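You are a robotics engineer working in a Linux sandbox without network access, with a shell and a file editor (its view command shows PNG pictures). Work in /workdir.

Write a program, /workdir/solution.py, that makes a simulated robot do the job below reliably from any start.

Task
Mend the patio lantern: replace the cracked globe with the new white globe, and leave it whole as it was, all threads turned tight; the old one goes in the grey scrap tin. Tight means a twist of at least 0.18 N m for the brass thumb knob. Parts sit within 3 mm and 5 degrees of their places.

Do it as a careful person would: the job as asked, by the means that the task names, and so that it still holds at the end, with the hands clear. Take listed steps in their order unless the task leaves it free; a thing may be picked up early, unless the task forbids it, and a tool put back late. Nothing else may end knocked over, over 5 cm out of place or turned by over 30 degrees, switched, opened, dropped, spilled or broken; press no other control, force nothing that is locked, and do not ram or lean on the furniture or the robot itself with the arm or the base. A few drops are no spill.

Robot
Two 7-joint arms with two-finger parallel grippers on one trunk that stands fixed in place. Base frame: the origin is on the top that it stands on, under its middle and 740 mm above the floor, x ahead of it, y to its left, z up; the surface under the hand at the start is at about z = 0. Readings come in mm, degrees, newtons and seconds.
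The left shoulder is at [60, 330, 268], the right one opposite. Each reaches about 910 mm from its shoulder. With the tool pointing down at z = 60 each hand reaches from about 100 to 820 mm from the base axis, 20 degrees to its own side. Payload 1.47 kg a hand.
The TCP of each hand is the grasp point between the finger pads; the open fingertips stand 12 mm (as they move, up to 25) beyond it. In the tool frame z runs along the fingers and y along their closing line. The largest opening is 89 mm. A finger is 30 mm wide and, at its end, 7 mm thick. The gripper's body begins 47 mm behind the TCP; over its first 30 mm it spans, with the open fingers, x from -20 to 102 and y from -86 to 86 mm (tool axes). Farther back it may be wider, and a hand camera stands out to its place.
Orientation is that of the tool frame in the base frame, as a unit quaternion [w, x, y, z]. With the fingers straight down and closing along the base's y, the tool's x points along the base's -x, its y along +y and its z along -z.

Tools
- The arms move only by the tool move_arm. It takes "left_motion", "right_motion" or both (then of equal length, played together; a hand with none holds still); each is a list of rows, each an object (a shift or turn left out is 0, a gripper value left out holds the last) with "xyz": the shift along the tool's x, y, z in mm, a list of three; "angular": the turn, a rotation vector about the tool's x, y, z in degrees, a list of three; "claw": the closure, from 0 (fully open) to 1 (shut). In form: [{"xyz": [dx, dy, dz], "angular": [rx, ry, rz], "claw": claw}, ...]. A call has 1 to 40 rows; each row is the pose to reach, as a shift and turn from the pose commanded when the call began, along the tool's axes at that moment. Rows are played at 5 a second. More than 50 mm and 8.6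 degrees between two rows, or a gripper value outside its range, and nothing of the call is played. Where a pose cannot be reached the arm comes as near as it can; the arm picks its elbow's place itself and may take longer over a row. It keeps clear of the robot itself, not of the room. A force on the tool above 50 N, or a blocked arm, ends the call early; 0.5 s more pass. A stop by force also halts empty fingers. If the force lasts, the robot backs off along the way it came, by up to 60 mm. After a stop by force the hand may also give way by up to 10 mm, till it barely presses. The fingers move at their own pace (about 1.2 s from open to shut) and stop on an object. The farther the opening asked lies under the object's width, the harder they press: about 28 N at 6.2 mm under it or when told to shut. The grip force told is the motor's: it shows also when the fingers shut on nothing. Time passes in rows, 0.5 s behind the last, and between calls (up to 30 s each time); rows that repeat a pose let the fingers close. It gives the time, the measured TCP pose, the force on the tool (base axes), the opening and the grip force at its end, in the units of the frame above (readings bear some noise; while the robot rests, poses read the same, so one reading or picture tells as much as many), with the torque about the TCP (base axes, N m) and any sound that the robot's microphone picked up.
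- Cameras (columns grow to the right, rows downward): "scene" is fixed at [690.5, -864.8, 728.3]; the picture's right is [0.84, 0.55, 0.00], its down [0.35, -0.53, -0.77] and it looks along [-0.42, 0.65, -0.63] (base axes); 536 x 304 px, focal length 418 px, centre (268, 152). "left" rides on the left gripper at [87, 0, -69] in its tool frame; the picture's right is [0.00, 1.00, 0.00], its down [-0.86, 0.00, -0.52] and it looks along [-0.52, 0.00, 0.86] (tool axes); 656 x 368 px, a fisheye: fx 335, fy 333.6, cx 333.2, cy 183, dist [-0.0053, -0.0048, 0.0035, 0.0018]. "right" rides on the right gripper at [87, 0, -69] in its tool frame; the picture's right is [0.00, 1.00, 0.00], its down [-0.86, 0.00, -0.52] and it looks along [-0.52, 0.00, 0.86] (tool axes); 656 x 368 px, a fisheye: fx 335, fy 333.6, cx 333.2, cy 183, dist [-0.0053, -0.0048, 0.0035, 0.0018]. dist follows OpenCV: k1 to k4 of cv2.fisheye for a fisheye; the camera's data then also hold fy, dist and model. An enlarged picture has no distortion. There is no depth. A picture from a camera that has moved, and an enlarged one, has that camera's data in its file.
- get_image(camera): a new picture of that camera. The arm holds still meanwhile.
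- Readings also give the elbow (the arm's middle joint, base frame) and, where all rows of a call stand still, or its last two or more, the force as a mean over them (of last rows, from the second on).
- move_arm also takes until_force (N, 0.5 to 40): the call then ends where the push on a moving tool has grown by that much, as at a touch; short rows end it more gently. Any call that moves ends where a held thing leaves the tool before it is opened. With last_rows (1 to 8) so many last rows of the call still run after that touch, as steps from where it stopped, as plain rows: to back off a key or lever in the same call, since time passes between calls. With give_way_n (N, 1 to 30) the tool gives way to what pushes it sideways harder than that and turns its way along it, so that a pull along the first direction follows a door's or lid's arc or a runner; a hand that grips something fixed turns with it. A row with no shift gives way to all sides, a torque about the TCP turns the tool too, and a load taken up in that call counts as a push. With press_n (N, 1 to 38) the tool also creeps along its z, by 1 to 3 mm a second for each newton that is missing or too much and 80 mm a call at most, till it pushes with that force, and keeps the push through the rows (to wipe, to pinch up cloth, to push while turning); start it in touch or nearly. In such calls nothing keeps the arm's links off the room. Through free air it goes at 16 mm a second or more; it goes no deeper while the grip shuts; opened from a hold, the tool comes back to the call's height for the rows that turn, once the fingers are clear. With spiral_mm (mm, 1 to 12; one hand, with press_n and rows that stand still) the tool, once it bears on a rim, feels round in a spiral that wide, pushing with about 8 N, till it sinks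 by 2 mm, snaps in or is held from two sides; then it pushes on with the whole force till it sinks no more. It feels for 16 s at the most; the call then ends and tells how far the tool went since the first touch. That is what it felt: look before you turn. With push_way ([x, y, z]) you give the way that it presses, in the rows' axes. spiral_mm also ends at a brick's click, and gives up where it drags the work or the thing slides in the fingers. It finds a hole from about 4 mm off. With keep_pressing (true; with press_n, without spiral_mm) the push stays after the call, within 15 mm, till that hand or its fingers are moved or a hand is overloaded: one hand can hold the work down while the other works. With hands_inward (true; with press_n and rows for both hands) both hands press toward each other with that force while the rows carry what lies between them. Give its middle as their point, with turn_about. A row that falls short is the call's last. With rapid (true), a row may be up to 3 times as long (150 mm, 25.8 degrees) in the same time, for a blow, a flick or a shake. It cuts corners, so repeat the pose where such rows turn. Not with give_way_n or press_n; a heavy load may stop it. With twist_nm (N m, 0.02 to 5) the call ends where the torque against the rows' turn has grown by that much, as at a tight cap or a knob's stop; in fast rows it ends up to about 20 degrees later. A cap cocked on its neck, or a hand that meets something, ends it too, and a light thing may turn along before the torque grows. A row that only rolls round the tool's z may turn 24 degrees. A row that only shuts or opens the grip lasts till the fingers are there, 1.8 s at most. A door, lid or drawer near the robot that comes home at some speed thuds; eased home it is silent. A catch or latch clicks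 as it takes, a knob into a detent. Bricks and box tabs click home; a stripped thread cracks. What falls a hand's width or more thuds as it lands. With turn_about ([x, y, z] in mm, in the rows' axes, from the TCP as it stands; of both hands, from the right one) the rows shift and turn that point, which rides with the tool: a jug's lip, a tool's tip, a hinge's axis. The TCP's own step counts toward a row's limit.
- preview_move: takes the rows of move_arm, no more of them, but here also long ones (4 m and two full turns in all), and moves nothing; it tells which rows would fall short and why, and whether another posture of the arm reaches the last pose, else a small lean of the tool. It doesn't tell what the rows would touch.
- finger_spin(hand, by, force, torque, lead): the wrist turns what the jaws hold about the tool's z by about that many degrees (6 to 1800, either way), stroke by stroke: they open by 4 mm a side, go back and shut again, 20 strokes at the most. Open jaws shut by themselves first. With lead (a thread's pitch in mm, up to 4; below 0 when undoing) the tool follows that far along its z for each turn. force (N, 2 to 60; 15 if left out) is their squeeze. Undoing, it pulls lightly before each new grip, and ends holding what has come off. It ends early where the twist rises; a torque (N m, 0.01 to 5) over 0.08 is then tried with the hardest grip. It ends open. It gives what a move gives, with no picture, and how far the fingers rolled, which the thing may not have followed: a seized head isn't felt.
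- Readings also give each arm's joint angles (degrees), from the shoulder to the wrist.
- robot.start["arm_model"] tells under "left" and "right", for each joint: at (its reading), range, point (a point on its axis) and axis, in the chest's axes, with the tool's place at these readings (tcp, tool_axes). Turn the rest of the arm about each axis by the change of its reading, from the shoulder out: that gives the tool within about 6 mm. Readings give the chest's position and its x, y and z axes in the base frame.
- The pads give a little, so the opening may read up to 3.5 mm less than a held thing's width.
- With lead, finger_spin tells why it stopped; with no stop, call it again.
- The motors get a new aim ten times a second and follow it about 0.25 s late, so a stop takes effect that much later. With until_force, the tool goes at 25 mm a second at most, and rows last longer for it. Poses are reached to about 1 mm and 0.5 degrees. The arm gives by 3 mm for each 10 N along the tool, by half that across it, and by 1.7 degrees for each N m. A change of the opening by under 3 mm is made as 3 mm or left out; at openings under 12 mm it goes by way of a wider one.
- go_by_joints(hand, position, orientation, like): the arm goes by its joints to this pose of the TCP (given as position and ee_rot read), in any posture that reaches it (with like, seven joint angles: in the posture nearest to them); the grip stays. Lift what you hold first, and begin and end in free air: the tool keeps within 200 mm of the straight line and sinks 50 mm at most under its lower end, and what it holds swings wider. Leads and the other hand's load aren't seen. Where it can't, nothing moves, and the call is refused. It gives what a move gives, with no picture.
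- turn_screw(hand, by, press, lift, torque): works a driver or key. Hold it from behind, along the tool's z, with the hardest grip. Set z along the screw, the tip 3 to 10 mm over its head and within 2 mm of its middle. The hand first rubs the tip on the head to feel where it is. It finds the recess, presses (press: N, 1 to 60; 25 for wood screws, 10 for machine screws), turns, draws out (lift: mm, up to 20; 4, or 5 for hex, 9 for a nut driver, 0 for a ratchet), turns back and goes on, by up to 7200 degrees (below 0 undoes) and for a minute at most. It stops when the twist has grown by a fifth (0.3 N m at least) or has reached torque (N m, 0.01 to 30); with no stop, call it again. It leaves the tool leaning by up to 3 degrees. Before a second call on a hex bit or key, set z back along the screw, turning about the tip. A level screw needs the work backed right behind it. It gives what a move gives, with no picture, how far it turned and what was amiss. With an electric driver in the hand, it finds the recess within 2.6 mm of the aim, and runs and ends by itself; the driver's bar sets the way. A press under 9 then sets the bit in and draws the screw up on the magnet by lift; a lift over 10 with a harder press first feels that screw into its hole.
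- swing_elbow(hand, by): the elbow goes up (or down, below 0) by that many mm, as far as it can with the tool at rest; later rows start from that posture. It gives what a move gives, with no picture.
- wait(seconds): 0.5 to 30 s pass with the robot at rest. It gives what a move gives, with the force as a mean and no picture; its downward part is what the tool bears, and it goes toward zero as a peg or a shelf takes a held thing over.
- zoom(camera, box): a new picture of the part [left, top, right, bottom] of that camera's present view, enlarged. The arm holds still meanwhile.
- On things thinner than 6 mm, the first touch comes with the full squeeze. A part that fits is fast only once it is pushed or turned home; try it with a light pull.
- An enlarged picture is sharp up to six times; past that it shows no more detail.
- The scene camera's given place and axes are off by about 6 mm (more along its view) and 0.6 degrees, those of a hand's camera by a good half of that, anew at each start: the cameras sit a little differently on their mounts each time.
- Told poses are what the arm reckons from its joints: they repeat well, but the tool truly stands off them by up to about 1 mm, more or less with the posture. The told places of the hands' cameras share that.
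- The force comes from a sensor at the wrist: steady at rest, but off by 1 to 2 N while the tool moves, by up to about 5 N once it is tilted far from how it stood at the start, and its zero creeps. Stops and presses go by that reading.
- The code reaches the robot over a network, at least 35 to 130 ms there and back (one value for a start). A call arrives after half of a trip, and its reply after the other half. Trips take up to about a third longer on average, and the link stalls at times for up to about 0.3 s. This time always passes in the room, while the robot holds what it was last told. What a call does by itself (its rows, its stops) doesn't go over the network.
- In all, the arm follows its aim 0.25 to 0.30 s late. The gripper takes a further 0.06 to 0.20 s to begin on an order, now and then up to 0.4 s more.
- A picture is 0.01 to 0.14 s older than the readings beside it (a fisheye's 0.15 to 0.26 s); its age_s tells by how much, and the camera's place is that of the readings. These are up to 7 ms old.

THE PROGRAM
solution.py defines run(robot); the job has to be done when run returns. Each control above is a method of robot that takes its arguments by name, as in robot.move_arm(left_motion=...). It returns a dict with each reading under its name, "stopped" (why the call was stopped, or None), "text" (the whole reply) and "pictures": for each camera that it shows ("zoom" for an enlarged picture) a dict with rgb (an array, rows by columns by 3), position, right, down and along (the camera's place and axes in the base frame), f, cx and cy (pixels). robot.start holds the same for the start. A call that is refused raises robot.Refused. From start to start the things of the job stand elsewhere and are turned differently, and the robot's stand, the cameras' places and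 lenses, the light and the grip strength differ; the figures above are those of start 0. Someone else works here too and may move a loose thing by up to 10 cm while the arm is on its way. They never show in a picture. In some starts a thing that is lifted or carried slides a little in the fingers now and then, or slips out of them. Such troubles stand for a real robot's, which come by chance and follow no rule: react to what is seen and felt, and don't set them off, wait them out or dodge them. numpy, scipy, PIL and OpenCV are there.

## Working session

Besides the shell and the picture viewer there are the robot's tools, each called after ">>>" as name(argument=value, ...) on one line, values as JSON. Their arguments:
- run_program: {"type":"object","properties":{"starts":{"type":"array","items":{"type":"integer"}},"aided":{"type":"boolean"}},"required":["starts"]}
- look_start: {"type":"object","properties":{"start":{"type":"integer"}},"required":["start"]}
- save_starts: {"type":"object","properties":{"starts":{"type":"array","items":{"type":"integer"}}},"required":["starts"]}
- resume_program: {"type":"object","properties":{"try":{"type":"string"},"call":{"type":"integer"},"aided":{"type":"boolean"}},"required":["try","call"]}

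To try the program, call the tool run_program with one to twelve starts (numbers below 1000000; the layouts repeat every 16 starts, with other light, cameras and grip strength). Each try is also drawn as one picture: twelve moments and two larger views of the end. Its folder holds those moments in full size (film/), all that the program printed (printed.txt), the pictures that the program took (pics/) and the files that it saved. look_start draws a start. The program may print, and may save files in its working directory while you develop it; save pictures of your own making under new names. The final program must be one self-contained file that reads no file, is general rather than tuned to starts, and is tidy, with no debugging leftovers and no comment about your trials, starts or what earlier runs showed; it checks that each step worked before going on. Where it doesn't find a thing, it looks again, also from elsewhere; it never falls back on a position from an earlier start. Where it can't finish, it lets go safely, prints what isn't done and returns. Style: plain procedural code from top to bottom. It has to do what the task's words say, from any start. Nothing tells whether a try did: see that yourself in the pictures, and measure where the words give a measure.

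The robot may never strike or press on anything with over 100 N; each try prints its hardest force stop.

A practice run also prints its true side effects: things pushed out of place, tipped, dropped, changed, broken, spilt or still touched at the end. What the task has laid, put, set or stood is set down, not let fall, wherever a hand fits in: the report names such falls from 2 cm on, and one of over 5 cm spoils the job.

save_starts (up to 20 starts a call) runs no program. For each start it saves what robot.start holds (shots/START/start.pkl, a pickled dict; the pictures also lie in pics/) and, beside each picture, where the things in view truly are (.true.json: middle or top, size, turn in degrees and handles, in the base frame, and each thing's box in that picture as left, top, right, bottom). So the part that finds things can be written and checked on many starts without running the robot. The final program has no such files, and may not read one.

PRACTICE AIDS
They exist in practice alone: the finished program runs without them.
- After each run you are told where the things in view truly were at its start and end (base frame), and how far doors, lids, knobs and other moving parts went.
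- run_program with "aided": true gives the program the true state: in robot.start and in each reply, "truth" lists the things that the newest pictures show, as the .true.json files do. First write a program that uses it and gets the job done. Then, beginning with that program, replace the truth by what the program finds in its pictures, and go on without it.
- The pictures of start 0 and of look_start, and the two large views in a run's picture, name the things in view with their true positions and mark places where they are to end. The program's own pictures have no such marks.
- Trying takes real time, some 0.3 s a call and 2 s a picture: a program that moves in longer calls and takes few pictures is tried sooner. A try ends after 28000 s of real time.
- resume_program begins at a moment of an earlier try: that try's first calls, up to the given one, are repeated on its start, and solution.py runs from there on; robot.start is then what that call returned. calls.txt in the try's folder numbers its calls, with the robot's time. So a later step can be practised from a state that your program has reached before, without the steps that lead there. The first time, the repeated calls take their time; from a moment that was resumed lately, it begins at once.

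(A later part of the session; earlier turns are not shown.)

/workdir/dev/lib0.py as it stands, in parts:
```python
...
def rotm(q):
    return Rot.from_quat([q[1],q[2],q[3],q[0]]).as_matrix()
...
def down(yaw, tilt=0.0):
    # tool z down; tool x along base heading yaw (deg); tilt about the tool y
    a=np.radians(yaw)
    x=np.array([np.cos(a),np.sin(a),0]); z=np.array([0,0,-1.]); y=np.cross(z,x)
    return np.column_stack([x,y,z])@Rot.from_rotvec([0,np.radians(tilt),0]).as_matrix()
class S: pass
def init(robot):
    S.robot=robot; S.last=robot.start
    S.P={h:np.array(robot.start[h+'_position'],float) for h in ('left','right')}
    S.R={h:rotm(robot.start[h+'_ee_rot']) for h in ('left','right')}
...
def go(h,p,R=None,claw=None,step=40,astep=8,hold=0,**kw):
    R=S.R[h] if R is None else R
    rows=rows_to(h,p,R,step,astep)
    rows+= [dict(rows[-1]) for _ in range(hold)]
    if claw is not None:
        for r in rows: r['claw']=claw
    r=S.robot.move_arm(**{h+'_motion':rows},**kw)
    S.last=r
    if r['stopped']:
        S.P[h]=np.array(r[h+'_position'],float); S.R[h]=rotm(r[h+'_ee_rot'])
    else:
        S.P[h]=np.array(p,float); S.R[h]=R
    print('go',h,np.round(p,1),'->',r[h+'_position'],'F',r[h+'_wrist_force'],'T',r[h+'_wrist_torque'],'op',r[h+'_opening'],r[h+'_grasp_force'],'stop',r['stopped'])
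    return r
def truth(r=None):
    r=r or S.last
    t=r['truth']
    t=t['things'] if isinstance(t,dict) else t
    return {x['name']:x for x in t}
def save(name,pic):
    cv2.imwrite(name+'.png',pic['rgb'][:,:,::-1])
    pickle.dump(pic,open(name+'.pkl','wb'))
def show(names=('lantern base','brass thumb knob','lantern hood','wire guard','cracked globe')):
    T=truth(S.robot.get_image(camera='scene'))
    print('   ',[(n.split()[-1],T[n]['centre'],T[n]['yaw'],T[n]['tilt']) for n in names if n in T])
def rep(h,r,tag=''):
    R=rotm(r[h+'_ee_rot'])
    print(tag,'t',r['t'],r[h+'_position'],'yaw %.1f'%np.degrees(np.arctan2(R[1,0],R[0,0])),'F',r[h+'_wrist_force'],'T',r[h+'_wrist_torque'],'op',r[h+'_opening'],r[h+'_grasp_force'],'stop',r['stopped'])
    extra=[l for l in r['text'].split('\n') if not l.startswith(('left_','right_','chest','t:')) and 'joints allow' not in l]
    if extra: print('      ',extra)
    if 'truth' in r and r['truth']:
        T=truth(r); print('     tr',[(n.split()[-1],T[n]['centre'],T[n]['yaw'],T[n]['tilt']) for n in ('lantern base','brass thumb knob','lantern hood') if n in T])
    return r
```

```bash
cd /workdir; d=$(ls -d runs/*/ | tail -1); echo $d; cat $d/printed.txt | cut -c1-260
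```

```text
runs/005_start0/
go right [ 411. -463.  260.] -> [411.3, -462.6, 259.4] F [-0.1, -0.3, 0.1] T [0.05, -0.02, 0.01] op 44.4 0.0 stop None
go right [ 411. -463.  169.] -> [411.1, -462.8, 168.8] F [-0.4, 0.0, 0.2] T [0.0, -0.06, 0.0] op 44.4 0.0 stop None
go right [ 411. -463.  169.] -> [411.0, -463.5, 169.0] F [-1.6, -2.0, 0.8] T [-0.06, -0.02, 0.01] op 26.9 27.6 stop None
 t 5.3 [411.0, -463.5, 169.0] yaw 150.0 F [-1.6, -2.0, 0.8] T [-0.06, -0.02, 0.01] op 26.9 27.6 stop None
     tr [('base', [411.0, -463.0, 74.0], -177.0, 0), ('knob', [411.0, -463.0, 151.0], -177.0, 0), ('hood', [411.0, -463.0, 131.0], -177.0, 0)]
press t 7.2 [411.8, -464.1, 166.5] yaw 150.1 F [-7.4, 0.1, 18.9] T [0.04, 0.14, 0.08] op 26.9 28.0 stop None
     tr [('base', [411.0, -463.0, 74.0], -177.0, 0), ('knob', [411.0, -463.0, 151.0], -177.0, 0), ('hood', [411.0, -463.0, 131.0], -177.0, 0)]
wait t 8.3 [411.8, -464.1, 166.5] yaw 150.1 F [-7.3, 0.1, 18.7] T [0.05, 0.1, 0.06] op 26.9 27.6 stop None
     tr [('base', [411.0, -463.0, 74.0], -177.0, 0), ('knob', [411.0, -463.0, 151.0], -178.0, 0), ('hood', [411.0, -463.0, 131.0], -178.0, 0)]
turn t 9.1 [412.2, -464.7, 166.4] yaw 152.6 F [-7.4, -0.6, 20.4] T [0.0, 0.12, -0.19] op 26.5 27.6 stop None
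     tr [('base', [411.0, -464.0, 74.0], -176.0, 0), ('knob', [411.0, -464.0, 151.0], -176.0, 0), ('hood', [411.0, -464.0, 131.0], -176.0, 0)]
turn t 9.9 [412.3, -464.8, 166.4] yaw 155.4 F [-4.7, -1.9, 17.6] T [-0.04, 0.08, -0.27] op 26.5 27.6 stop None
     tr [('base', [411.0, -464.0, 74.0], -176.0, 0), ('knob', [411.0, -464.0, 151.0], -175.0, 0), ('hood', [411.0, -464.0, 131.0], -176.0, 0)]
turn t 10.7 [412.6, -464.9, 166.3] yaw 158.4 F [-5.1, -1.1, 19.7] T [0.03, 0.15, -0.35] op 26.5 27.9 stop None
     tr [('base', [411.0, -464.0, 74.0], -176.0, 0), ('knob', [411.0, -464.0, 151.0], -174.0, 0), ('hood', [411.0, -464.0, 131.0], -176.0, 0)]
turn t 11.5 [412.6, -465.3, 166.1] yaw 161.4 F [-5.9, -0.4, 20.1] T [-0.03, 0.15, -0.29] op 26.5 27.4 stop None
     tr [('base', [411.0, -464.0, 74.0], -175.0, 0), ('knob', [412.0, -464.0, 151.0], -172.0, 0), ('hood', [412.0, -464.0, 131.0], -175.0, 0)]
turn t 12.3 [413.0, -465.6, 166.1] yaw 164.6 F [-5.7, -2.1, 19.5] T [0.06, 0.14, -0.24] op 26.5 28.4 stop None
     tr [('base', [412.0, -465.0, 74.0], -175.0, 0), ('knob', [412.0, -465.0, 151.0], -169.0, 0), ('hood', [412.0, -465.0, 131.0], -175.0, 0)]
turn t 13.1 [413.0, -465.5, 166.1] yaw 167.4 F [-4.3, -3.3, 19.3] T [0.03, 0.18, -0.16] op 26.5 28.4 stop None
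     tr [('base', [412.0, -465.0, 74.0], -175.0, 0), ('knob', [412.0, -465.0, 151.0], -166.0, 0), ('hood', [412.0, -465.0, 131.0], -175.0, 0)]
turn t 13.9 [413.1, -465.5, 166.1] yaw 170.7 F [-4.2, -2.0, 20.6] T [0.12, 0.13, -0.08] op 26.5 28.4 stop None
     tr [('base', [412.0, -465.0, 74.0], -174.0, 0), ('knob', [412.0, -465.0, 151.0], -162.0, 0), ('hood', [412.0, -465.0, 131.0], -174.0, 0)]
turn t 14.7 [413.3, -465.4, 166.6] yaw 173.8 F [-4.1, -1.7, 20.8] T [0.08, 0.13, -0.03] op 26.5 27.6 stop None
     tr [('base', [412.0, -465.0, 74.0], -174.0, 0), ('knob', [412.0, -465.0, 151.0], -159.0, 0), ('hood', [412.0, -465.0, 131.0], -171.0, 0)]
    [('base', [412.0, -465.0, 74.0], -174.0, 0), ('knob', [412.0, -465.0, 151.0], -159.0, 0), ('hood', [412.0, -465.0, 131.0], -171.0, 0), ('guard', [412.0, -465.0, 82.0], -174.0, 0), ('globe', [412.0, -465.0, 79.0], -174.0, 0)]
turn t 15.7 [413.2, -464.6, 166.4] yaw -166.1 F [-0.4, -2.0, 10.2] T [0.1, -0.02, -0.02] op 26.5 28.1 stop None
     tr [('base', [412.0, -465.0, 74.0], -174.0, 0), ('knob', [412.0, -465.0, 151.0], -139.0, 0), ('hood', [412.0, -465.0, 131.0], -160.0, 0)]
turn t 16.7 [412.8, -464.1, 166.6] yaw -146.2 F [-0.3, -2.2, 10.6] T [0.15, 0.15, -0.02] op 26.5 27.9 stop None
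     tr [('base', [412.0, -465.0, 74.0], -174.0, 0), ('knob', [412.0, -465.0, 151.0], -119.0, 0), ('hood', [412.0, -466.0, 131.0], -159.0, 0)]
turn t 17.7 [412.5, -463.6, 166.6] yaw -125.7 F [-2.3, -0.9, 11.2] T [-0.04, 0.03, -0.03] op 26.5 28.2 stop None
     tr [('base', [412.0, -465.0, 74.0], -174.0, 0), ('knob', [412.0, -465.0, 151.0], -99.0, 0), ('hood', [412.0, -466.0, 131.0], -159.0, 0)]
    [('base', [412.0, -465.0, 74.0], -174.0, 0), ('knob', [412.0, -465.0, 151.0], -99.0, 0), ('hood', [412.0, -466.0, 131.0], -159.0, 0), ('guard', [412.0, -465.0, 82.0], -174.0, 0), ('globe', [412.0, -465.0, 79.0], -174.0, 0)]
press t 19.2 [412.5, -463.6, 166.5] yaw -125.7 F [2.5, -1.6, 0.6] T [-0.11, -0.09, 0.0] op 26.5 28.2 stop None
     tr [('base', [412.0, -465.0, 74.0], -174.0, 0), ('knob', [412.0, -465.0, 151.0], -99.0, 0), ('hood', [412.0, -466.0, 131.0], -159.0, 0)]
spin t 43.6 [411.6, -464.0, 167.7] yaw 54.3 F [-0.2, -0.2, 0.0] T [0.03, -0.03, 0.01] op 39.1 0.1 stop None
       ['fingers rolled: -360.0', 'strokes: 3']
     tr [('base', [412.0, -464.0, 74.0], -173.0, 0), ('knob', [412.0, -464.0, 152.0], -99.0, 0), ('hood', [412.0, -465.0, 131.0], -157.0, 0)]
    [('base', [412.0, -464.0, 74.0], -173.0, 0), ('knob', [412.0, -464.0, 152.0], -99.0, 0), ('hood', [412.0, -465.0, 131.0], -157.0, 0), ('guard', [412.0, -464.0, 82.0], -173.0, 0), ('globe', [412.0, -464.0, 79.0], -173.0, 0)]
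spin t 77.7 [411.3, -464.4, 168.9] yaw 54.7 F [-0.1, 0.0, -0.2] T [0.0, -0.01, -0.01] op 39.1 0.1 stop None
       ['fingers rolled: -360.0', 'strokes: 3']
     tr [('base', [412.0, -464.0, 74.0], -173.0, 0), ('knob', [412.0, -464.0, 154.0], -99.0, 0), ('hood', [412.0, -465.0, 131.0], -157.0, 0)]
    [('base', [412.0, -464.0, 74.0], -173.0, 0), ('knob', [412.0, -464.0, 154.0], -99.0, 0), ('hood', [412.0, -465.0, 131.0], -157.0, 0), ('guard', [412.0, -464.0, 82.0], -173.0, 0), ('globe', [412.0, -464.0, 79.0], -173.0, 0)]
spin t 111.8 [411.3, -464.0, 170.2] yaw 54.8 F [0.0, 0.1, 0.1] T [-0.02, 0.01, 0.0] op 39.1 0.0 stop None
       ['fingers rolled: -360.0', 'strokes: 4']
     tr [('base', [412.0, -464.0, 74.0], -173.0, 0), ('knob', [412.0, -464.0, 155.0], -99.0, 0), ('hood', [412.0, -465.0, 131.0], -157.0, 0)]
    [('base', [412.0, -464.0, 74.0], -173.0, 0), ('knob', [412.0, -464.0, 155.0], -99.0, 0), ('hood', [412.0, -465.0, 131.0], -157.0, 0), ('guard', [412.0, -464.0, 82.0], -173.0, 0), ('globe', [412.0, -464.0, 79.0], -173.0, 0)]
```

```bash
cd /workdir; cat >> dev/lib0.py <<'EOF'
def claw_for(w): return float(np.clip(np.interp(w,[0,12.9,26.9,44.6,58,70.8,88.8],[1,.85,.7,.5,.35,.2,0]),0,1))
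def tipz(w): return float(np.interp(w,[0,13,27,45,58,70.8,88.8],[24.1,24.9,24.8,23.3,21.4,18.2,11.9]))
def grip(h,claw):
    r=S.robot.move_arm(**{h+'_motion':[{'claw':claw}]}); S.last=r; return r
def roll(h,deg,dz=0,**kw):
    n=int(np.ceil(abs(deg)/23.5))
    rows=[{'xyz':[0,0,dz*k/n],'angular':[0,0,deg*k/n]} for k in range(1,n+1)]
    r=S.robot.move_arm(**{h+'_motion':rows},**kw); S.last=r
    S.P[h]=S.P[h]+S.R[h][:,2]*dz; S.R[h]=S.R[h]@Rot.from_rotvec([0,0,np.radians(deg)]).as_matrix()
    return r
EOF
cat dev/lib0.py > solution.py; cat >> solution.py <<'EOF'
def run(robot):
    init(robot)
    h='right'
    r=robot.start
    print(r['text']); print(r.keys())
    for k in range(5):
        j7=S.last[h+'_joint angles'][6]
        rep(h,grip(h,claw_for(37)),'open')
        r=rep(h,roll(h,j7+165 ),'back'); print(r[h+'_joint angles'], r.get("right joints allow a turn about the tool's z of"))
        rep(h,grip(h,1),'shut')
        r=rep(h,roll(h,-180,dz=-0.65),'undo'); print(r[h+'_joint angles'])
        p=S.P[h].copy()
        r=go(h,p+[0,0,4],hold=3,step=1); rep(h,r,'pull')
        if r[h+'_wrist_force'][2]>-1: break
        go(h,p,step=1)
    save('knob_in',robot.get_image(camera=h)['pictures'][h])
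    go(h,S.P[h]+[0,0,30],down(180),astep=8)
    robot.zoom(camera=h,box=[230,80,430,280])
EOF
```

```text
(no output)
```

>>> resume_program(try="runs/005_start0", call=25, aided=true)

```text
start 0: the program ran to its end; ended at 155 s after 33 calls; force stops 0; side effects: lantern knob is still touched; picture: runs/006_start0/film.png
truly, at the start (base frame, mm): lantern base middle [411.0, -463.0, 74.0], turned -177.0 degrees; new white globe middle [497.0, -229.0, 35.0], turned -18.0 degrees; wire guard middle [411.0, -463.0, 82.0], turned -177.0 degrees; lantern hood middle [411.0, -463.0, 131.0], turned -177.0 degrees; brass thumb knob middle [411.0, -463.0, 151.0], turned -177.0 degrees; cracked globe middle [411.0, -463.0, 79.0], turned -177.0 degrees; lantern scrap top [226.0, 14.0, 4.0], turned -45.0 degrees; lantern leaflet middle [583.0, -19.0, 133.0], turned -31.0 degrees; grey scrap tin middle [226.0, 14.0, 15.0], turned -45.0 degrees
truly, at the end (base frame, mm): lantern base middle [413.0, -458.0, 75.0], turned -156.0 degrees; new white globe middle [497.0, -229.0, 35.0], turned -18.0 degrees; wire guard middle [413.0, -456.0, 83.0], turned -156.0 degrees; lantern hood middle [413.0, -456.0, 132.0], turned -140.0 degrees; brass thumb knob middle [412.0, -456.0, 157.0], turned 159.0 degrees; cracked globe middle [413.0, -457.0, 80.0], turned -156.0 degrees; lantern scrap top [226.0, 14.0, 4.0], turned -45.0 degrees; lantern leaflet middle [583.0, -19.0, 133.0], turned -31.0 degrees; grey scrap tin middle [226.0, 14.0, 15.0], turned -45.0 degrees
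, -8.9] T [0.0, -0.01, 0.0] op 26.9 27.7 stop None
pull t 144.3 [410.1, -459.3, 174.3] yaw -143.6 F [-0.3, 0.0, -8.9] T [0.0, -0.01, 0.0] op 26.9 27.7 stop None
     tr [('base', [413.0, -459.0, 76.0], -156.0, 1), ('knob', [412.0, -458.0, 158.0], 159.0, 1), ('hood', [413.0, -458.0, 133.0], -140.0, 1)]
go right [ 411.3 -463.9  172.7] -> [410.7, -460.2, 172.6] F [0.2, -1.1, -0.2] T [0.08, 0.06, 0.01] op 26.9 27.6 stop None
open t 147.0 [410.5, -459.7, 172.7] yaw -143.6 F [-0.4, 0.0, -0.1] T [0.0, -0.05, 0.01] op 36.8 0.0 stop None
     tr [('base', [414.0, -461.0, 74.0], -156.0, 0), ('knob', [414.0, -461.0, 156.0], 159.0, 0), ('hood', [414.0, -460.0, 131.0], -140.0, 0)]
back t 147.8 [409.9, -458.9, 173.8] yaw -143.1 F [-0.1, 0.0, 0.0] T [0.0, -0.01, 0.01] op 36.8 0.2 stop None
       ['right hand out of reach, approached as far as the arm can: row 1 (row 1: joint 2, 7 at its end (1 is at the shoulder); short by 1.0 mm and 10.0 degrees)']
     tr [('base', [414.0, -461.0, 74.0], -156.0, 0), ('knob', [414.0, -461.0, 156.0], 159.0, 0), ('hood', [414.0, -460.0, 131.0], -140.0, 0)]
[96.4, -115.8, -50.2, 132.4, -84.8, 137.1, -175.4] [350.0, 0.0]
shut t 149.2 [410.5, -459.7, 174.3] yaw -143.2 F [1.3, -1.9, 1.1] T [-0.02, -0.04, 0.0] op 26.9 28.4 stop None
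     tr [('base', [413.0, -460.0, 74.0], -156.0, 1), ('knob', [412.0, -459.0, 156.0], 159.0, 1), ('hood', [413.0, -458.0, 132.0], -140.0, 1)]
undo t 150.0 [410.3, -458.5, 174.6] yaw -143.2 F [1.1, -2.7, 0.0] T [-0.14, -0.07, 0.02] op 26.9 28.0 stop None
       ['right hand out of reach, approached as far as the arm can: row 1 (row 1: joint 2, 7 at its end (1 is at the shoulder); short by 1.0 mm and 22.0 degrees)']
     tr [('base', [413.0, -459.0, 75.0], -156.0, 1), ('knob', [412.0, -458.0, 157.0], 159.0, 1), ('hood', [413.0, -457.0, 132.0], -140.0, 1)]
[96.5, -115.5, -50.2, 132.4, -84.8, 137.1, -175.2]
go right [ 411.3 -463.8  177.3] -> [409.9, -457.4, 175.1] F [-0.2, -0.2, -9.0] T [0.03, 0.01, 0.01] op 26.9 28.3 stop None
pull t 152.2 [409.9, -457.4, 175.1] yaw -143.0 F [-0.2, -0.2, -9.0] T [0.03, 0.01, 0.01] op 26.9 28.3 stop None
     tr [('base', [412.0, -458.0, 75.0], -156.0, 1), ('knob', [412.0, -457.0, 157.0], 159.0, 1), ('hood', [412.0, -456.0, 132.0], -140.0, 1)]
go right [ 411.3 -463.8  173.3] -> [410.3, -458.3, 174.3] F [0.4, -1.1, -0.4] T [0.07, -0.01, 0.0] op 26.9 28.2 stop None
go right [ 411.3 -463.8  203.3] -> [410.0, -456.8, 175.0] F [0.3, -2.4, -2.2] T [-0.13, -0.07, 0.0] op 26.9 27.9 stop None
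```

```bash
cd /workdir; d=$(ls -d runs/*/ | tail -1); echo $d; cat $d/printed.txt | cut -c1-260
```

```text
runs/006_start0/
taken
dict_keys(['stopped', 'text', 't', 'left_position', 'left_ee_rot', 'left_wrist_force', 'left_wrist_torque', 'left_opening', 'left_grasp_force', 'left_joint angles', 'left_elbow', 'right_position', 'right_ee_rot', 'right_wrist_force', 'right_wrist_torque', 'rig
open t 113.2 [411.3, -463.9, 170.0] yaw 54.8 F [0.0, 0.1, 0.1] T [-0.01, 0.01, 0.0] op 36.3 0.1 stop None
     tr [('base', [412.0, -464.0, 74.0], -173.0, 0), ('knob', [412.0, -464.0, 155.0], -99.0, 0), ('hood', [412.0, -465.0, 131.0], -157.0, 0)]
back t 114.6 [412.0, -463.9, 170.0] yaw -38.6 F [-0.2, 0.0, 0.1] T [-0.02, -0.04, 0.0] op 36.3 0.2 stop None
     tr [('base', [412.0, -464.0, 74.0], -173.0, 0), ('knob', [412.0, -464.0, 155.0], -99.0, 0), ('hood', [412.0, -465.0, 131.0], -157.0, 0)]
[-19.3, -13.7, -0.9, 141.5, -1.7, 52.1, 19.5] [160.0, -200.0]
shut t 115.8 [411.8, -464.4, 170.3] yaw -38.6 F [-1.4, -1.5, 0.5] T [0.01, -0.08, -0.02] op 26.5 27.8 stop None
     tr [('base', [412.0, -464.0, 74.0], -173.0, 0), ('knob', [412.0, -464.0, 155.0], -99.0, 0), ('hood', [412.0, -465.0, 131.0], -157.0, 0)]
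undo t 118.0 [410.6, -464.1, 170.8] yaw 141.7 F [-1.2, -0.4, -0.1] T [0.21, -0.15, 0.0] op 26.5 27.9 stop None
     tr [('base', [412.0, -465.0, 74.0], -172.0, 0), ('knob', [412.0, -465.0, 156.0], 81.0, 0), ('hood', [412.0, -465.0, 131.0], -156.0, 0)]
[2.2, -15.2, -22.2, 141.6, -7.8, 52.4, -156.3]
go right [ 411.3 -463.9  174.7] -> [410.9, -463.8, 172.0] F [-0.3, -0.1, -9.0] T [0.02, -0.03, 0.01] op 26.5 28.3 stop None
pull t 120.0 [410.9, -463.8, 172.0] yaw 141.7 F [-0.3, -0.1, -9.0] T [0.02, -0.03, 0.01] op 26.5 28.3 stop None
     tr [('base', [411.0, -465.0, 75.0], -172.0, 1), ('knob', [412.0, -464.0, 157.0], 81.0, 1), ('hood', [412.0, -465.0, 132.0], -156.0, 1)]
go right [ 411.3 -463.9  170.7] -> [411.2, -464.8, 171.1] F [-1.6, -0.9, -0.2] T [0.07, 0.0, 0.01] op 26.5 27.9 stop None
open t 122.5 [411.7, -463.3, 171.1] yaw 141.7 F [-0.1, 0.0, -0.2] T [0.0, 0.0, 0.0] op 36.3 0.0 stop None
     tr [('base', [412.0, -466.0, 74.0], -172.0, 0), ('knob', [412.0, -466.0, 156.0], 80.0, 0), ('hood', [412.0, -467.0, 131.0], -156.0, 0)]
back t 123.3 [411.3, -464.1, 170.9] yaw 132.7 F [-0.3, -0.1, 0.1] T [0.02, -0.03, 0.0] op 36.3 0.2 stop None
     tr [('base', [412.0, -466.0, 74.0], -172.0, 0), ('knob', [412.0, -466.0, 156.0], 80.0, 0), ('hood', [412.0, -467.0, 131.0], -156.0, 0)]
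[1.1, -14.8, -20.9, 141.3, -7.5, 52.7, -147.3] [330.0, -30.0]
shut t 124.5 [410.8, -464.4, 171.0] yaw 132.6 F [-2.0, -1.9, 0.3] T [0.0, 0.02, 0.0] op 26.9 28.1 stop None
     tr [('base', [412.0, -466.0, 74.0], -172.0, 0), ('knob', [412.0, -465.0, 156.0], 80.0, 0), ('hood', [412.0, -466.0, 131.0], -156.0, 0)]
undo t 127.0 [414.0, -461.1, 171.4] yaw -144.3 F [3.7, 0.2, 4.3] T [-0.02, -0.11, -0.01] op 26.9 27.9 stop None
       ['right hand out of reach, approached as far as the arm can: row 4 (row 4: joint 2, 7 at its end (1 is at the shoulder); short by 1.0 mm and 7.0 degrees)']
     tr [('base', [416.0, -461.0, 74.0], -155.0, 1), ('knob', [415.0, -461.0, 156.0], 162.0, 1), ('hood', [416.0, -460.0, 131.0], -139.0, 1)]
[95.7, -115.6, -51.1, 132.4, -85.7, 136.1, -175.3]
go right [ 411.3 -463.9  175.4] -> [411.0, -462.5, 172.4] F [-0.2, -0.1, -9.0] T [0.0, 0.01, 0.0] op 26.9 27.7 stop None
pull t 129.0 [411.0, -462.5, 172.4] yaw -144.5 F [-0.2, -0.1, -9.0] T [0.0, 0.01, 0.0] op 26.9 27.7 stop None
     tr [('base', [414.0, -462.0, 75.0], -156.0, 1), ('knob', [412.0, -463.0, 157.0], 161.0, 1), ('hood', [413.0, -462.0, 133.0], -140.0, 1)]
go right [ 411.3 -463.9  171.4] -> [411.4, -462.9, 171.6] F [1.5, 0.4, -0.1] T [0.04, -0.01, 0.0] op 26.9 28.0 stop None
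open t 131.4 [411.4, -462.8, 171.6] yaw -144.5 F [-0.2, -0.1, -0.1] T [0.01, -0.02, 0.0] op 36.8 0.0 stop None
     tr [('base', [416.0, -462.0, 74.0], -156.0, 0), ('knob', [416.0, -462.0, 156.0], 159.0, 0), ('hood', [416.0, -461.0, 131.0], -140.0, 0)]
back t 132.2 [410.8, -462.0, 171.7] yaw -144.5 F [-0.3, 0.0, -0.1] T [0.0, -0.03, 0.01] op 36.8 0.1 stop None
       ['right hand out of reach, approached as far as the arm can: row 1 (row 1: joint 2, 7 at its end (1 is at the shoulder); short by 1.0 mm and 10.0 degrees)']
     tr [('base', [416.0, -462.0, 74.0], -156.0, 0), ('knob', [416.0, -462.0, 156.0], 159.0, 0), ('hood', [416.0, -461.0, 131.0], -140.0, 0)]
[95.1, -115.5, -51.1, 132.7, -85.2, 136.0, -175.0] [350.0, 0.0]
shut t 133.6 [411.5, -462.7, 172.1] yaw -144.4 F [1.2, -2.0, 1.1] T [0.0, -0.04, 0.0] op 26.9 27.2 stop None
     tr [('base', [415.0, -462.0, 74.0], -156.0, 1), ('knob', [415.0, -461.0, 156.0], 159.0, 1), ('hood', [415.0, -460.0, 131.0], -140.0, 1)]
undo t 134.6 [411.3, -462.4, 172.2] yaw -144.4 F [1.2, -2.2, 0.3] T [-0.02, -0.1, -0.01] op 26.9 27.6 stop None
       ['right hand out of reach, approached as far as the arm can: row 1 (row 1: joint 2, 7 at its end (1 is at the shoulder); short by 1.0 mm and 22.0 degrees)']
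     tr [('base', [415.0, -462.0, 74.0], -156.0, 1), ('knob', [415.0, -461.0, 156.0], 159.0, 1), ('hood', [415.0, -460.0, 131.0], -140.0, 1)]
[95.1, -115.4, -51.1, 132.7, -85.2, 135.9, -175.4]
go right [ 411.3 -463.9  176. ] -> [411.0, -461.6, 173.7] F [-0.2, 0.1, -9.0] T [-0.01, 0.01, 0.01] op 26.9 28.2 stop None
pull t 136.6 [411.0, -461.6, 173.7] yaw -144.1 F [-0.2, 0.1, -9.0] T [-0.01, 0.01, 0.01] op 26.9 28.2 stop None
     tr [('base', [414.0, -461.0, 76.0], -156.0, 1), ('knob', [414.0, -460.0, 158.0], 159.0, 1), ('hood', [415.0, -459.0, 133.0], -140.0, 1)]
go right [ 411.3 -463.9  172. ] -> [411.4, -461.7, 172.4] F [-0.7, -2.1, 0.0] T [-0.08, 0.05, 0.01] op 26.9 27.7 stop None
open t 139.1 [411.1, -461.6, 172.4] yaw -144.1 F [-0.2, 0.1, -0.4] T [-0.02, -0.02, 0.01] op 36.8 0.0 stop None
     tr [('base', [415.0, -462.0, 74.0], -156.0, 0), ('knob', [415.0, -462.0, 156.0], 159.0, 0), ('hood', [415.0, -461.0, 131.0], -140.0, 0)]
back t 139.9 [410.9, -460.5, 172.1] yaw -143.6 F [-0.2, 0.1, -0.2] T [-0.01, -0.03, 0.01] op 36.8 0.0 stop None
       ['right hand out of reach, approached as far as the arm can: row 1 (row 1: joint 2, 7 at its end (1 is at the shoulder); short by 1.0 mm and 10.0 degrees)']
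     tr [('base', [415.0, -462.0, 74.0], -156.0, 0), ('knob', [415.0, -462.0, 156.0], 159.0, 0), ('hood', [415.0, -461.0, 131.0], -140.0, 0)]
[95.6, -115.5, -50.9, 132.5, -85.0, 136.4, -175.5] [350.0, 0.0]
shut t 141.1 [410.8, -461.2, 173.0] yaw -143.6 F [1.4, -1.8, -0.1] T [-0.04, -0.06, -0.01] op 26.9 28.0 stop None
     tr [('base', [414.0, -461.0, 74.0], -156.0, 1), ('knob', [413.0, -460.0, 156.0], 159.0, 1), ('hood', [414.0, -460.0, 132.0], -140.0, 1)]
undo t 142.1 [411.0, -460.4, 173.1] yaw -143.6 F [1.3, -2.5, -0.2] T [-0.11, -0.07, 0.0] op 26.9 28.3 stop None
       ['right hand out of reach, approached as far as the arm can: row 1 (row 1: joint 2, 7 at its end (1 is at the shoulder); short by 1.0 mm and 22.0 degrees)']
     tr [('base', [414.0, -461.0, 74.0], -156.0, 1), ('knob', [413.0, -460.0, 156.0], 159.0, 1), ('hood', [414.0, -459.0, 132.0], -140.0, 1)]
[95.7, -115.2, -50.9, 132.5, -85.0, 136.4, -175.4]
go right [ 411.3 -463.9  176.7] -> [410.1, -459.3, 174.3] F [-0.3, 0.0, -8.9] T [0.0, -0.01, 0.0] op 26.9 27.7 stop None
pull t 144.3 [410.1, -459.3, 174.3] yaw -143.6 F [-0.3, 0.0, -8.9] T [0.0, -0.01, 0.0] op 26.9 27.7 stop None
     tr [('base', [413.0, -459.0, 76.0], -156.0, 1), ('knob', [412.0, -458.0, 158.0], 159.0, 1), ('hood', [413.0, -458.0, 133.0], -140.0, 1)]
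go right [ 411.3 -463.9  172.7] -> [410.7, -460.2, 172.6] F [0.2, -1.1, -0.2] T [0.08, 0.06, 0.01] op 26.9 27.6 stop None
open t 147.0 [410.5, -459.7, 172.7] yaw -143.6 F [-0.4, 0.0, -0.1] T [0.0, -0.05, 0.01] op 36.8 0.0 stop None
     tr [('base', [414.0, -461.0, 74.0], -156.0, 0), ('knob', [414.0, -461.0, 156.0], 159.0, 0), ('hood', [414.0, -460.0, 131.0], -140.0, 0)]
back t 147.8 [409.9, -458.9, 173.8] yaw -143.1 F [-0.1, 0.0, 0.0] T [0.0, -0.01, 0.01] op 36.8 0.2 stop None
       ['right hand out of reach, approached as far as the arm can: row 1 (row 1: joint 2, 7 at its end (1 is at the shoulder); short by 1.0 mm and 10.0 degrees)']
     tr [('base', [414.0, -461.0, 74.0], -156.0, 0), ('knob', [414.0, -461.0, 156.0], 159.0, 0), ('hood', [414.0, -460.0, 131.0], -140.0, 0)]
[96.4, -115.8, -50.2, 132.4, -84.8, 137.1, -175.4] [350.0, 0.0]
shut t 149.2 [410.5, -459.7, 174.3] yaw -143.2 F [1.3, -1.9, 1.1] T [-0.02, -0.04, 0.0] op 26.9 28.4 stop None
     tr [('base', [413.0, -460.0, 74.0], -156.0, 1), ('knob', [412.0, -459.0, 156.0], 159.0, 1), ('hood', [413.0, -458.0, 132.0], -140.0, 1)]
undo t 150.0 [410.3, -458.5, 174.6] yaw -143.2 F [1.1, -2.7, 0.0] T [-0.14, -0.07, 0.02] op 26.9 28.0 stop None
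       ['right hand out of reach, approached as far as the arm can: row 1 (row 1: joint 2, 7 at its end (1 is at the shoulder); short by 1.0 mm and 22.0 degrees)']
     tr [('base', [413.0, -459.0, 75.0], -156.0, 1), ('knob', [412.0, -458.0, 157.0], 159.0, 1), ('hood', [413.0, -457.0, 132.0], -140.0, 1)]
[96.5, -115.5, -50.2, 132.4, -84.8, 137.1, -175.2]
go right [ 411.3 -463.8  177.3] -> [409.9, -457.4, 175.1] F [-0.2, -0.2, -9.0] T [0.03, 0.01, 0.01] op 26.9 28.3 stop None
pull t 152.2 [409.9, -457.4, 175.1] yaw -143.0 F [-0.2, -0.2, -9.0] T [0.03, 0.01, 0.01] op 26.9 28.3 stop None
     tr [('base', [412.0, -458.0, 75.0], -156.0, 1), ('knob', [412.0, -457.0, 157.0], 159.0, 1), ('hood', [412.0, -456.0, 132.0], -140.0, 1)]
go right [ 411.3 -463.8  173.3] -> [410.3, -458.3, 174.3] F [0.4, -1.1, -0.4] T [0.07, -0.01, 0.0] op 26.9 28.2 stop None
go right [ 411.3 -463.8  203.3] -> [410.0, -456.8, 175.0] F [0.3, -2.4, -2.2] T [-0.13, -0.07, 0.0] op 26.9 27.9 stop None
```

```bash
cd /workdir; python3 - <<'EOF'
s=open('dev/lib0.py').read()
s=s.replace("    print('go',h,np.round(p,1)","    if S.verbose or r['stopped'] or 'reach' in r['text']: print('go',h,np.round(p,1)")
s=s.replace("class S: pass","class S: verbose=False")
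s=s.replace("""    if 'truth' in r and r['truth']:
        T=truth(r); print('     tr',[(n.split()[-1],T[n]['centre'],T[n]['yaw'],T[n]['tilt']) for n in ('lantern base','brass thumb knob','lantern hood') if n in T])
""","")
s=s.replace("""print('   ',[(n.split()[-1],T[n]['centre'],T[n]['yaw'],T[n]['tilt']) for n in names if n in T])""","""print('   ',' | '.join('%s %s y%d t%d'%(n.replace('lantern ',''),[int(v) for v in T[n]['centre']],T[n]['yaw'],T[n]['tilt']) for n in names if n in T))""")
s=s.replace("T=truth(S.robot.get_image(camera='scene'))","T=truth()")
open('dev/lib0.py','w').write(s)
EOF
cat dev/lib0.py > solution.py; cat >> solution.py <<'EOF'
def run(robot):
    init(robot)
    h='right'
    for k in range(8):
        grip(h,claw_for(37))
        j7=S.last[h+'_joint angles'][6]
        r=roll(h,90-j7)
        grip(h,1)
        r=roll(h,-180,dz=-0.65); print(r[h+'_joint angles'])
        p=S.P[h].copy()
        r=go(h,p+[0,0,2],hold=3,step=1); rep(h,r,'pull'); show(('lantern base','brass thumb knob'))
        if r[h+'_wrist_force'][2]>-2: break
        go(h,p,step=1)
    r=go(h,S.P[h]+[0,0,30],hold=3,step=5); rep(h,r,'lift')
    go(h,S.P[h],down(180),astep=8)
    robot.zoom(camera=h,box=[213,60,453,300])
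EOF
```

```text
(no output)
```

>>> resume_program(try="runs/005_start0", call=25, aided=true)

```text
start 0: the program ran to its end; ended at 145 s after 20 calls; force stops 0; side effects: lantern knob is still touched; picture: runs/007_start0/film.png
truly, at the start (base frame, mm): lantern base middle [411.0, -463.0, 74.0], turned -177.0 degrees; new white globe middle [497.0, -229.0, 35.0], turned -18.0 degrees; wire guard middle [411.0, -463.0, 82.0], turned -177.0 degrees; lantern hood middle [411.0, -463.0, 131.0], turned -177.0 degrees; brass thumb knob middle [411.0, -463.0, 151.0], turned -177.0 degrees; cracked globe middle [411.0, -463.0, 79.0], turned -177.0 degrees; lantern scrap top [226.0, 14.0, 4.0], turned -45.0 degrees; lantern leaflet middle [583.0, -19.0, 133.0], turned -31.0 degrees; grey scrap tin middle [226.0, 14.0, 15.0], turned -45.0 degrees
truly, at the end (base frame, mm): lantern base middle [412.0, -465.0, 74.0], turned -172.0 degrees; new white globe middle [497.0, -229.0, 35.0], turned -18.0 degrees; wire guard middle [412.0, -464.0, 82.0], turned -172.0 degrees; lantern hood middle [412.0, -465.0, 131.0], turned -156.0 degrees; brass thumb knob middle [412.0, -464.0, 189.0], turned -172.0 degrees; cracked globe middle [412.0, -464.0, 79.0], turned -172.0 degrees; lantern scrap top [226.0, 14.0, 4.0], turned -45.0 degrees; lantern leaflet middle [583.0, -19.0, 133.0], turned -31.0 degrees; grey scrap tin middle [226.0, 14.0, 15.0], turned -45.0 degrees
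[-5.4, -14.3, -14.5, 141.5, -5.8, 52.3, -89.1]
pull t 120.2 [411.1, -464.5, 170.3] yaw 72.9 F [0.1, -0.9, -5.8] T [0.05, -0.11, -0.02] op 26.5 27.8 stop None
    base [412, -464, 74] y-172 t0 | brass thumb knob [412, -464, 156] y82 t0
[-4.1, -14.5, -15.9, 141.5, -6.2, 52.4, -89.7]
pull t 129.5 [411.3, -464.3, 171.2] yaw 73.7 F [0.4, -0.4, -5.7] T [0.02, -0.11, -0.01] op 26.9 28.0 stop None
    base [412, -464, 74] y-172 t0 | brass thumb knob [412, -464, 156] y-98 t0
[-5.7, -14.2, -14.3, 141.0, -5.6, 53.0, -90.7]
pull t 139.0 [412.0, -463.9, 174.3] yaw 74.5 F [-0.3, 0.1, -0.8] T [-0.01, -0.04, 0.0] op 26.9 27.7 stop None
    base [412, -465, 74] y-172 t0 | brass thumb knob [412, -463, 159] y83 t1
lift t 141.3 [411.5, -463.4, 204.3] yaw 74.5 F [-0.5, 0.0, -0.9] T [0.0, -0.07, 0.01] op 26.9 27.7 stop None
```

```bash
cd /workdir; d=$(ls -d runs/*/ | tail -1); echo $d; ls $d/pics; tail -2 $d/calls.txt
```

```text
runs/007_start0/
033_scene.json
033_scene.png
057_zoom.json
057_zoom.png
44 145.0 s move_arm
45 145.1 s zoom
```

```bash
cd /workdir; cat dev/lib0.py > solution.py; cat >> solution.py <<'EOF'
def zoom_at(h,p,size=80):
    R,P=rotm(S.last[h+'_ee_rot']),np.array(S.last[h+'_position'])
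    cam=P+R@[87,0,-69]; A=np.array([[0,1,0],[-.856,0,-.517],[-.517,0,.856]])@R.T
    v=A@(np.array(p,float)-cam); th=np.arctan2(np.hypot(v[0],v[1]),v[2]); d=v[:2]/max(1e-9,np.hypot(v[0],v[1]))
    u=np.array([333.2,183])+335*th*d; half=335*np.arctan(size/2/np.linalg.norm(v))
    b=[u[0]-half,u[1]-half,u[0]+half,u[1]+half]
    return S.robot.zoom(camera=h,box=[float(x) for x in b])['pictures']['zoom']
def take(h,name,z,w):
    c=truth()[name]['centre']
    go(h,[c[0],c[1],230],claw=claw_for(w+18))
    go(h,[c[0],c[1],z],hold=2,step=15)
    rep(h,grip(h,1),'grip '+name)
    rep(h,go(h,[c[0],c[1],z+15],hold=3,step=3),'lifted')
def put(h,q,z,w,top):
    p=S.P[h]
    go(h,[p[0],p[1],top],step=15); go(h,[q[0],q[1],top],step=20); go(h,[q[0],q[1],z+6],step=20)
    rep(h,go(h,[q[0],q[1],z-8],step=1,until_force=4),'set')
    grip(h,claw_for(w+18)); p=S.P[h]
    go(h,[p[0],p[1],230]); show()
def run(robot):
    init(robot)
    h='right'
    c=np.array(truth()['lantern base']['centre'])
    put(h,[520,-380],28,27,205)
    go(h,[c[0],c[1],215],claw=0); save('a_hood',zoom_at(h,[c[0],c[1],135],110))
    take(h,'lantern hood',156,30); save('b_hoodin',zoom_at(h,S.P[h]+[0,0,-22],130))
    put(h,[300,-330],35,30,200)
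    go(h,[c[0],c[1],200],claw=0); save('c_guard',zoom_at(h,[c[0],c[1],110],110))
    take(h,'wire guard',128,58); save('d_guardin',zoom_at(h,S.P[h]+[0,0,-22],130))
    put(h,[380,-220],53,58,250)
    go(h,[c[0],c[1],200],claw=0); save('e_globe',zoom_at(h,[c[0],c[1],110],110))
    take(h,'cracked globe',122,44); save('f_globein',zoom_at(h,S.P[h]+[0,0,-22],130))
    put(h,[226,14],52,44,250)
    go(h,[c[0],c[1],200],claw=0); save('g_base',zoom_at(h,[c[0],c[1],90],130))
    go(h,[c[0]+10,c[1]+150,200],down(90,-30)); save('h_base',zoom_at(h,[c[0],c[1],80],190))
    go(h,[380,-220,200],down(180)); save('i_guard',zoom_at(h,[380,-220,40],110))
EOF
```

```text
(no output)
```

>>> resume_program(try="runs/007_start0", call=45, aided=true)

```text
start 0: the program crashed; ended at 167 s after 13 calls; force stops 0; side effects: lantern hood is still touched; picture: runs/008_start0/film.png
truly, at the start (base frame, mm): lantern base middle [411.0, -463.0, 74.0], turned -177.0 degrees; new white globe middle [497.0, -229.0, 35.0], turned -18.0 degrees; wire guard middle [411.0, -463.0, 82.0], turned -177.0 degrees; lantern hood middle [411.0, -463.0, 131.0], turned -177.0 degrees; brass thumb knob middle [411.0, -463.0, 151.0], turned -177.0 degrees; cracked globe middle [411.0, -463.0, 79.0], turned -177.0 degrees; lantern scrap top [226.0, 14.0, 4.0], turned -45.0 degrees; lantern leaflet middle [583.0, -19.0, 133.0], turned -31.0 degrees; grey scrap tin middle [226.0, 14.0, 15.0], turned -45.0 degrees
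truly, at the end (base frame, mm): lantern base middle [412.0, -465.0, 74.0], turned -172.0 degrees; new white globe middle [497.0, -229.0, 35.0], turned -18.0 degrees; wire guard middle [412.0, -464.0, 82.0], turned -172.0 degrees; lantern hood middle [412.0, -465.0, 146.0], turned -156.0 degrees; brass thumb knob middle [520.0, -381.0, 10.0], turned -172.0 degrees; cracked globe middle [412.0, -464.0, 79.0], turned -172.0 degrees; lantern scrap top [226.0, 14.0, 4.0], turned -45.0 degrees; lantern leaflet middle [583.0, -19.0, 133.0], turned -31.0 degrees; grey scrap tin middle [226.0, 14.0, 15.0], turned -45.0 degrees
go right [ 520 -380   20] -> [520.5, -380.8, 24.4] F [-0.4, 0.0, 0.1] T [-0.01, -0.05, 0.0] op 26.9 28.1 stop stopped in row 14 (right hand): the force on the tool changed by as much as was asked; the commanded pose now lies on the row's line, as far along as the tool got
set t 153.8 [520.5, -380.8, 24.4] yaw -179.9 F [-0.4, 0.0, 0.1] T [-0.01, -0.05, 0.0] op 26.9 28.1 stop stopped in row 14 (right hand): the force on the tool changed by as much as was asked; the commanded pose now lies on the row's line, as far along as the tool got
       ["stopped in row 14 (right hand): the force on the tool changed by as much as was asked; the commanded pose now lies on the row's line, as far along as the tool got"]
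    base [412, -465, 74] y-172 t0 | brass thumb knob [520, -381, 10] y-172 t0 | hood [412, -465, 131] y-156 t0 | wire guard [412, -464, 82] y-172 t0 | cracked globe [412, -464, 79] y-172 t0
grip lantern hood t 163.7 [411.3, -464.0, 155.5] yaw -180.0 F [-0.3, 0.1, 0.4] T [0.0, -0.02, 0.0] op 31.5 28.4 stop None
lifted t 166.8 [411.0, -465.0, 170.6] yaw -180.0 F [-0.2, 0.0, -0.5] T [0.0, -0.02, 0.01] op 31.5 28.2 stop None
Traceback (most recent call last):
  File "solution.py", line 89, in run
    take(h,'lantern hood',156,30); save('b_hoodin',zoom_at(h,S.P[h]+[0,0,-22],130))
                                                   ~~~~~~~^^^^^^^^^^^^^^^^^^^^^^^^
  File "solution.py", line 70, in zoom_at
    return S.robot.zoom(camera=h,box=[float(x) for x in b])['pictures']['zoom']
           ~~~~~~~~~~~~^^^^^^^^^^^^^^^^^^^^^^^^^^^^^^^^^^^^
Refused: 418.4897666066164 is not a number from 0 to 368
```

```bash
cd /workdir; d=$(ls -d runs/*/ | tail -1); echo $d; ls $d; cut -c1-200 $d/printed.txt | head -8
```

```text
runs/008_start0/
a_hood.pkl
a_hood.png
calls.txt
film
film.png
pics
printed.txt
solution.py
go right [ 520 -380   20] -> [520.5, -380.8, 24.4] F [-0.4, 0.0, 0.1] T [-0.01, -0.05, 0.0] op 26.9 28.1 stop stopped in row 14 (right hand): the force on the tool changed by as much as was asked; the
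set t 153.8 [520.5, -380.8, 24.4] yaw -179.9 F [-0.4, 0.0, 0.1] T [-0.01, -0.05, 0.0] op 26.9 28.1 stop stopped in row 14 (right hand): the force on the tool changed by as much as was asked; the comma
       ["stopped in row 14 (right hand): the force on the tool changed by as much as was asked; the commanded pose now lies on the row's line, as far along as the tool got"]
    base [412, -465, 74] y-172 t0 | brass thumb knob [520, -381, 10] y-172 t0 | hood [412, -465, 131] y-156 t0 | wire guard [412, -464, 82] y-172 t0 | cracked globe [412, -464, 79] y-172 t0
grip lantern hood t 163.7 [411.3, -464.0, 155.5] yaw -180.0 F [-0.3, 0.1, 0.4] T [0.0, -0.02, 0.0] op 31.5 28.4 stop None
lifted t 166.8 [411.0, -465.0, 170.6] yaw -180.0 F [-0.2, 0.0, -0.5] T [0.0, -0.02, 0.01] op 31.5 28.2 stop None
Traceback (most recent call last):
```

```bash
cd /workdir; python3 - <<'EOF'
s=open('solution.py').read()
s=s.replace("b=[u[0]-half,u[1]-half,u[0]+half,u[1]+half]","half=min(half,183); u=np.clip(u,[half,half],[656-half,368-half]); b=[u[0]-half,u[1]-half,u[0]+half,u[1]+half]")
s=s.replace("if S.verbose or r['stopped'] or 'reach' in r['text']:","if S.verbose or 'reach' in r['text']:")
s=s.replace("'stop',r['stopped'])\n    extra","'stop',bool(r['stopped']))\n    extra").replace("not l.startswith(('left_',","not l.startswith(('stopped','left_',")
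open('solution.py','w').write(s)
open('dev/lib0.py','w').write(s[:s.index('def run(robot)')])
EOF
```

```text
(no output)
```

>>> resume_program(try="runs/007_start0", call=45, aided=true)

```text
start 0: the program ran to its end; ended at 233 s after 51 calls; force stops 0; side effects: none; picture: runs/009_start0/film.png
truly, at the start (base frame, mm): lantern base middle [411.0, -463.0, 74.0], turned -177.0 degrees; new white globe middle [497.0, -229.0, 35.0], turned -18.0 degrees; wire guard middle [411.0, -463.0, 82.0], turned -177.0 degrees; lantern hood middle [411.0, -463.0, 131.0], turned -177.0 degrees; brass thumb knob middle [411.0, -463.0, 151.0], turned -177.0 degrees; cracked globe middle [411.0, -463.0, 79.0], turned -177.0 degrees; lantern scrap top [226.0, 14.0, 4.0], turned -45.0 degrees; lantern leaflet middle [583.0, -19.0, 133.0], turned -31.0 degrees; grey scrap tin middle [226.0, 14.0, 15.0], turned -45.0 degrees
truly, at the end (base frame, mm): lantern base middle [412.0, -465.0, 74.0], turned -172.0 degrees; new white globe middle [497.0, -229.0, 35.0], turned -18.0 degrees; wire guard middle [382.0, -218.0, 38.0], turned -165.0 degrees; lantern hood middle [301.0, -330.0, 11.0], turned -156.0 degrees; brass thumb knob middle [520.0, -380.0, 10.0], turned -172.0 degrees; cracked globe middle [227.0, 20.0, 39.0], turned -165.0 degrees; lantern scrap top [226.0, 14.0, 4.0], turned -45.0 degrees; lantern leaflet middle [583.0, -19.0, 133.0], turned -31.0 degrees; grey scrap tin middle [226.0, 14.0, 15.0], turned -45.0 degrees
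set t 153.8 [519.8, -380.5, 24.4] yaw -179.9 F [-0.1, 0.1, 0.0] T [-0.02, -0.03, 0.0] op 26.9 27.3 stop True
    base [412, -465, 74] y-172 t0 | brass thumb knob [520, -380, 10] y-172 t0 | hood [412, -465, 131] y-156 t0 | wire guard [412, -464, 82] y-172 t0 | cracked globe [412, -464, 79] y-172 t0
grip lantern hood t 162.9 [411.2, -464.4, 156.0] yaw 180.0 F [-0.2, 0.3, 0.2] T [0.02, -0.02, 0.0] op 31.5 28.4 stop False
lifted t 165.3 [411.1, -464.6, 171.3] yaw 180.0 F [-0.1, -0.2, -0.7] T [0.03, -0.01, 0.0] op 31.5 27.6 stop False
set t 173.2 [299.8, -329.9, 35.6] yaw 180.0 F [0.2, -0.1, 0.1] T [0.0, 0.01, 0.01] op 31.5 28.2 stop True
    base [412, -465, 74] y-172 t0 | brass thumb knob [520, -380, 10] y-172 t0 | hood [301, -330, 11] y-156 t0 | wire guard [412, -464, 82] y-172 t0 | cracked globe [412, -464, 79] y-172 t0
grip wire guard t 183.2 [412.3, -464.1, 128.2] yaw -179.9 F [-0.4, -0.2, 0.1] T [0.03, -0.04, 0.0] op 57.3 27.5 stop False
lifted t 185.6 [412.3, -463.6, 142.5] yaw -179.9 F [-0.1, -0.1, -0.7] T [0.02, -0.02, 0.01] op 57.3 27.3 stop False
set t 195.0 [384.3, -218.1, 64.8] yaw 180.0 F [-0.3, 0.0, -0.3] T [0.04, -0.03, 0.0] op 55.7 22.9 stop True
    base [412, -465, 74] y-172 t0 | brass thumb knob [520, -380, 10] y-172 t0 | hood [301, -330, 11] y-156 t0 | wire guard [382, -218, 38] y-165 t0 | cracked globe [412, -464, 79] y-172 t0
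grip cracked globe t 205.9 [412.1, -464.0, 122.8] yaw -179.9 F [-0.3, 0.2, 0.3] T [-0.01, -0.04, 0.01] op 43.9 27.1 stop False
lifted t 208.3 [411.7, -463.8, 137.7] yaw -179.9 F [-0.2, -0.1, -0.1] T [0.01, -0.02, 0.0] op 43.9 27.1 stop False
set t 220.2 [229.0, 19.2, 69.1] yaw 179.8 F [-0.3, 0.0, -0.2] T [0.0, -0.03, 0.01] op 42.8 25.4 stop True
    base [412, -465, 74] y-172 t0 | brass thumb knob [520, -380, 10] y-172 t0 | hood [301, -330, 11] y-156 t0 | wire guard [382, -218, 38] y-165 t0 | cracked globe [227, 20, 39] y-165 t0
```

```bash
cd /workdir; d=$(ls -d runs/*/ | tail -1); echo $d; cut -c1-200 $d/printed.txt | head -8; python3 -c "
import cv2,numpy as np,glob
f=sorted(glob.glob('$d/[a-i]_*.png')); print(f)
ims=[cv2.resize(cv2.imread(x),(560,560),interpolation=cv2.INTER_AREA) for x in f]
while len(ims)<9: ims.append(ims[0]*0)
cv2.imwrite('dev/m.png',np.vstack([np.hstack(ims[r*3:r*3+3]) for r in range(3)]))"
```

```text
runs/009_start0/
set t 153.8 [519.8, -380.5, 24.4] yaw -179.9 F [-0.1, 0.1, 0.0] T [-0.02, -0.03, 0.0] op 26.9 27.3 stop True
    base [412, -465, 74] y-172 t0 | brass thumb knob [520, -380, 10] y-172 t0 | hood [412, -465, 131] y-156 t0 | wire guard [412, -464, 82] y-172 t0 | cracked globe [412, -464, 79] y-172 t0
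grip lantern hood t 162.9 [411.2, -464.4, 156.0] yaw 180.0 F [-0.2, 0.3, 0.2] T [0.02, -0.02, 0.0] op 31.5 28.4 stop False
lifted t 165.3 [411.1, -464.6, 171.3] yaw 180.0 F [-0.1, -0.2, -0.7] T [0.03, -0.01, 0.0] op 31.5 27.6 stop False
set t 173.2 [299.8, -329.9, 35.6] yaw 180.0 F [0.2, -0.1, 0.1] T [0.0, 0.01, 0.01] op 31.5 28.2 stop True
    base [412, -465, 74] y-172 t0 | brass thumb knob [520, -380, 10] y-172 t0 | hood [301, -330, 11] y-156 t0 | wire guard [412, -464, 82] y-172 t0 | cracked globe [412, -464, 79] y-172 t0
grip wire guard t 183.2 [412.3, -464.1, 128.2] yaw -179.9 F [-0.4, -0.2, 0.1] T [0.03, -0.04, 0.0] op 57.3 27.5 stop False
lifted t 185.6 [412.3, -463.6, 142.5] yaw -179.9 F [-0.1, -0.1, -0.7] T [0.02, -0.02, 0.01] op 57.3 27.3 stop False
['runs/009_start0/a_hood.png', 'runs/009_start0/b_hoodin.png', 'runs/009_start0/c_guard.png', 'runs/009_start0/d_guardin.png', 'runs/009_start0/e_globe.png', 'runs/009_start0/f_globein.png', 'runs/009_start0/g_base.png', 'runs/009_start0/h_base.png', 'runs/009_start0/i_guard.png']
```

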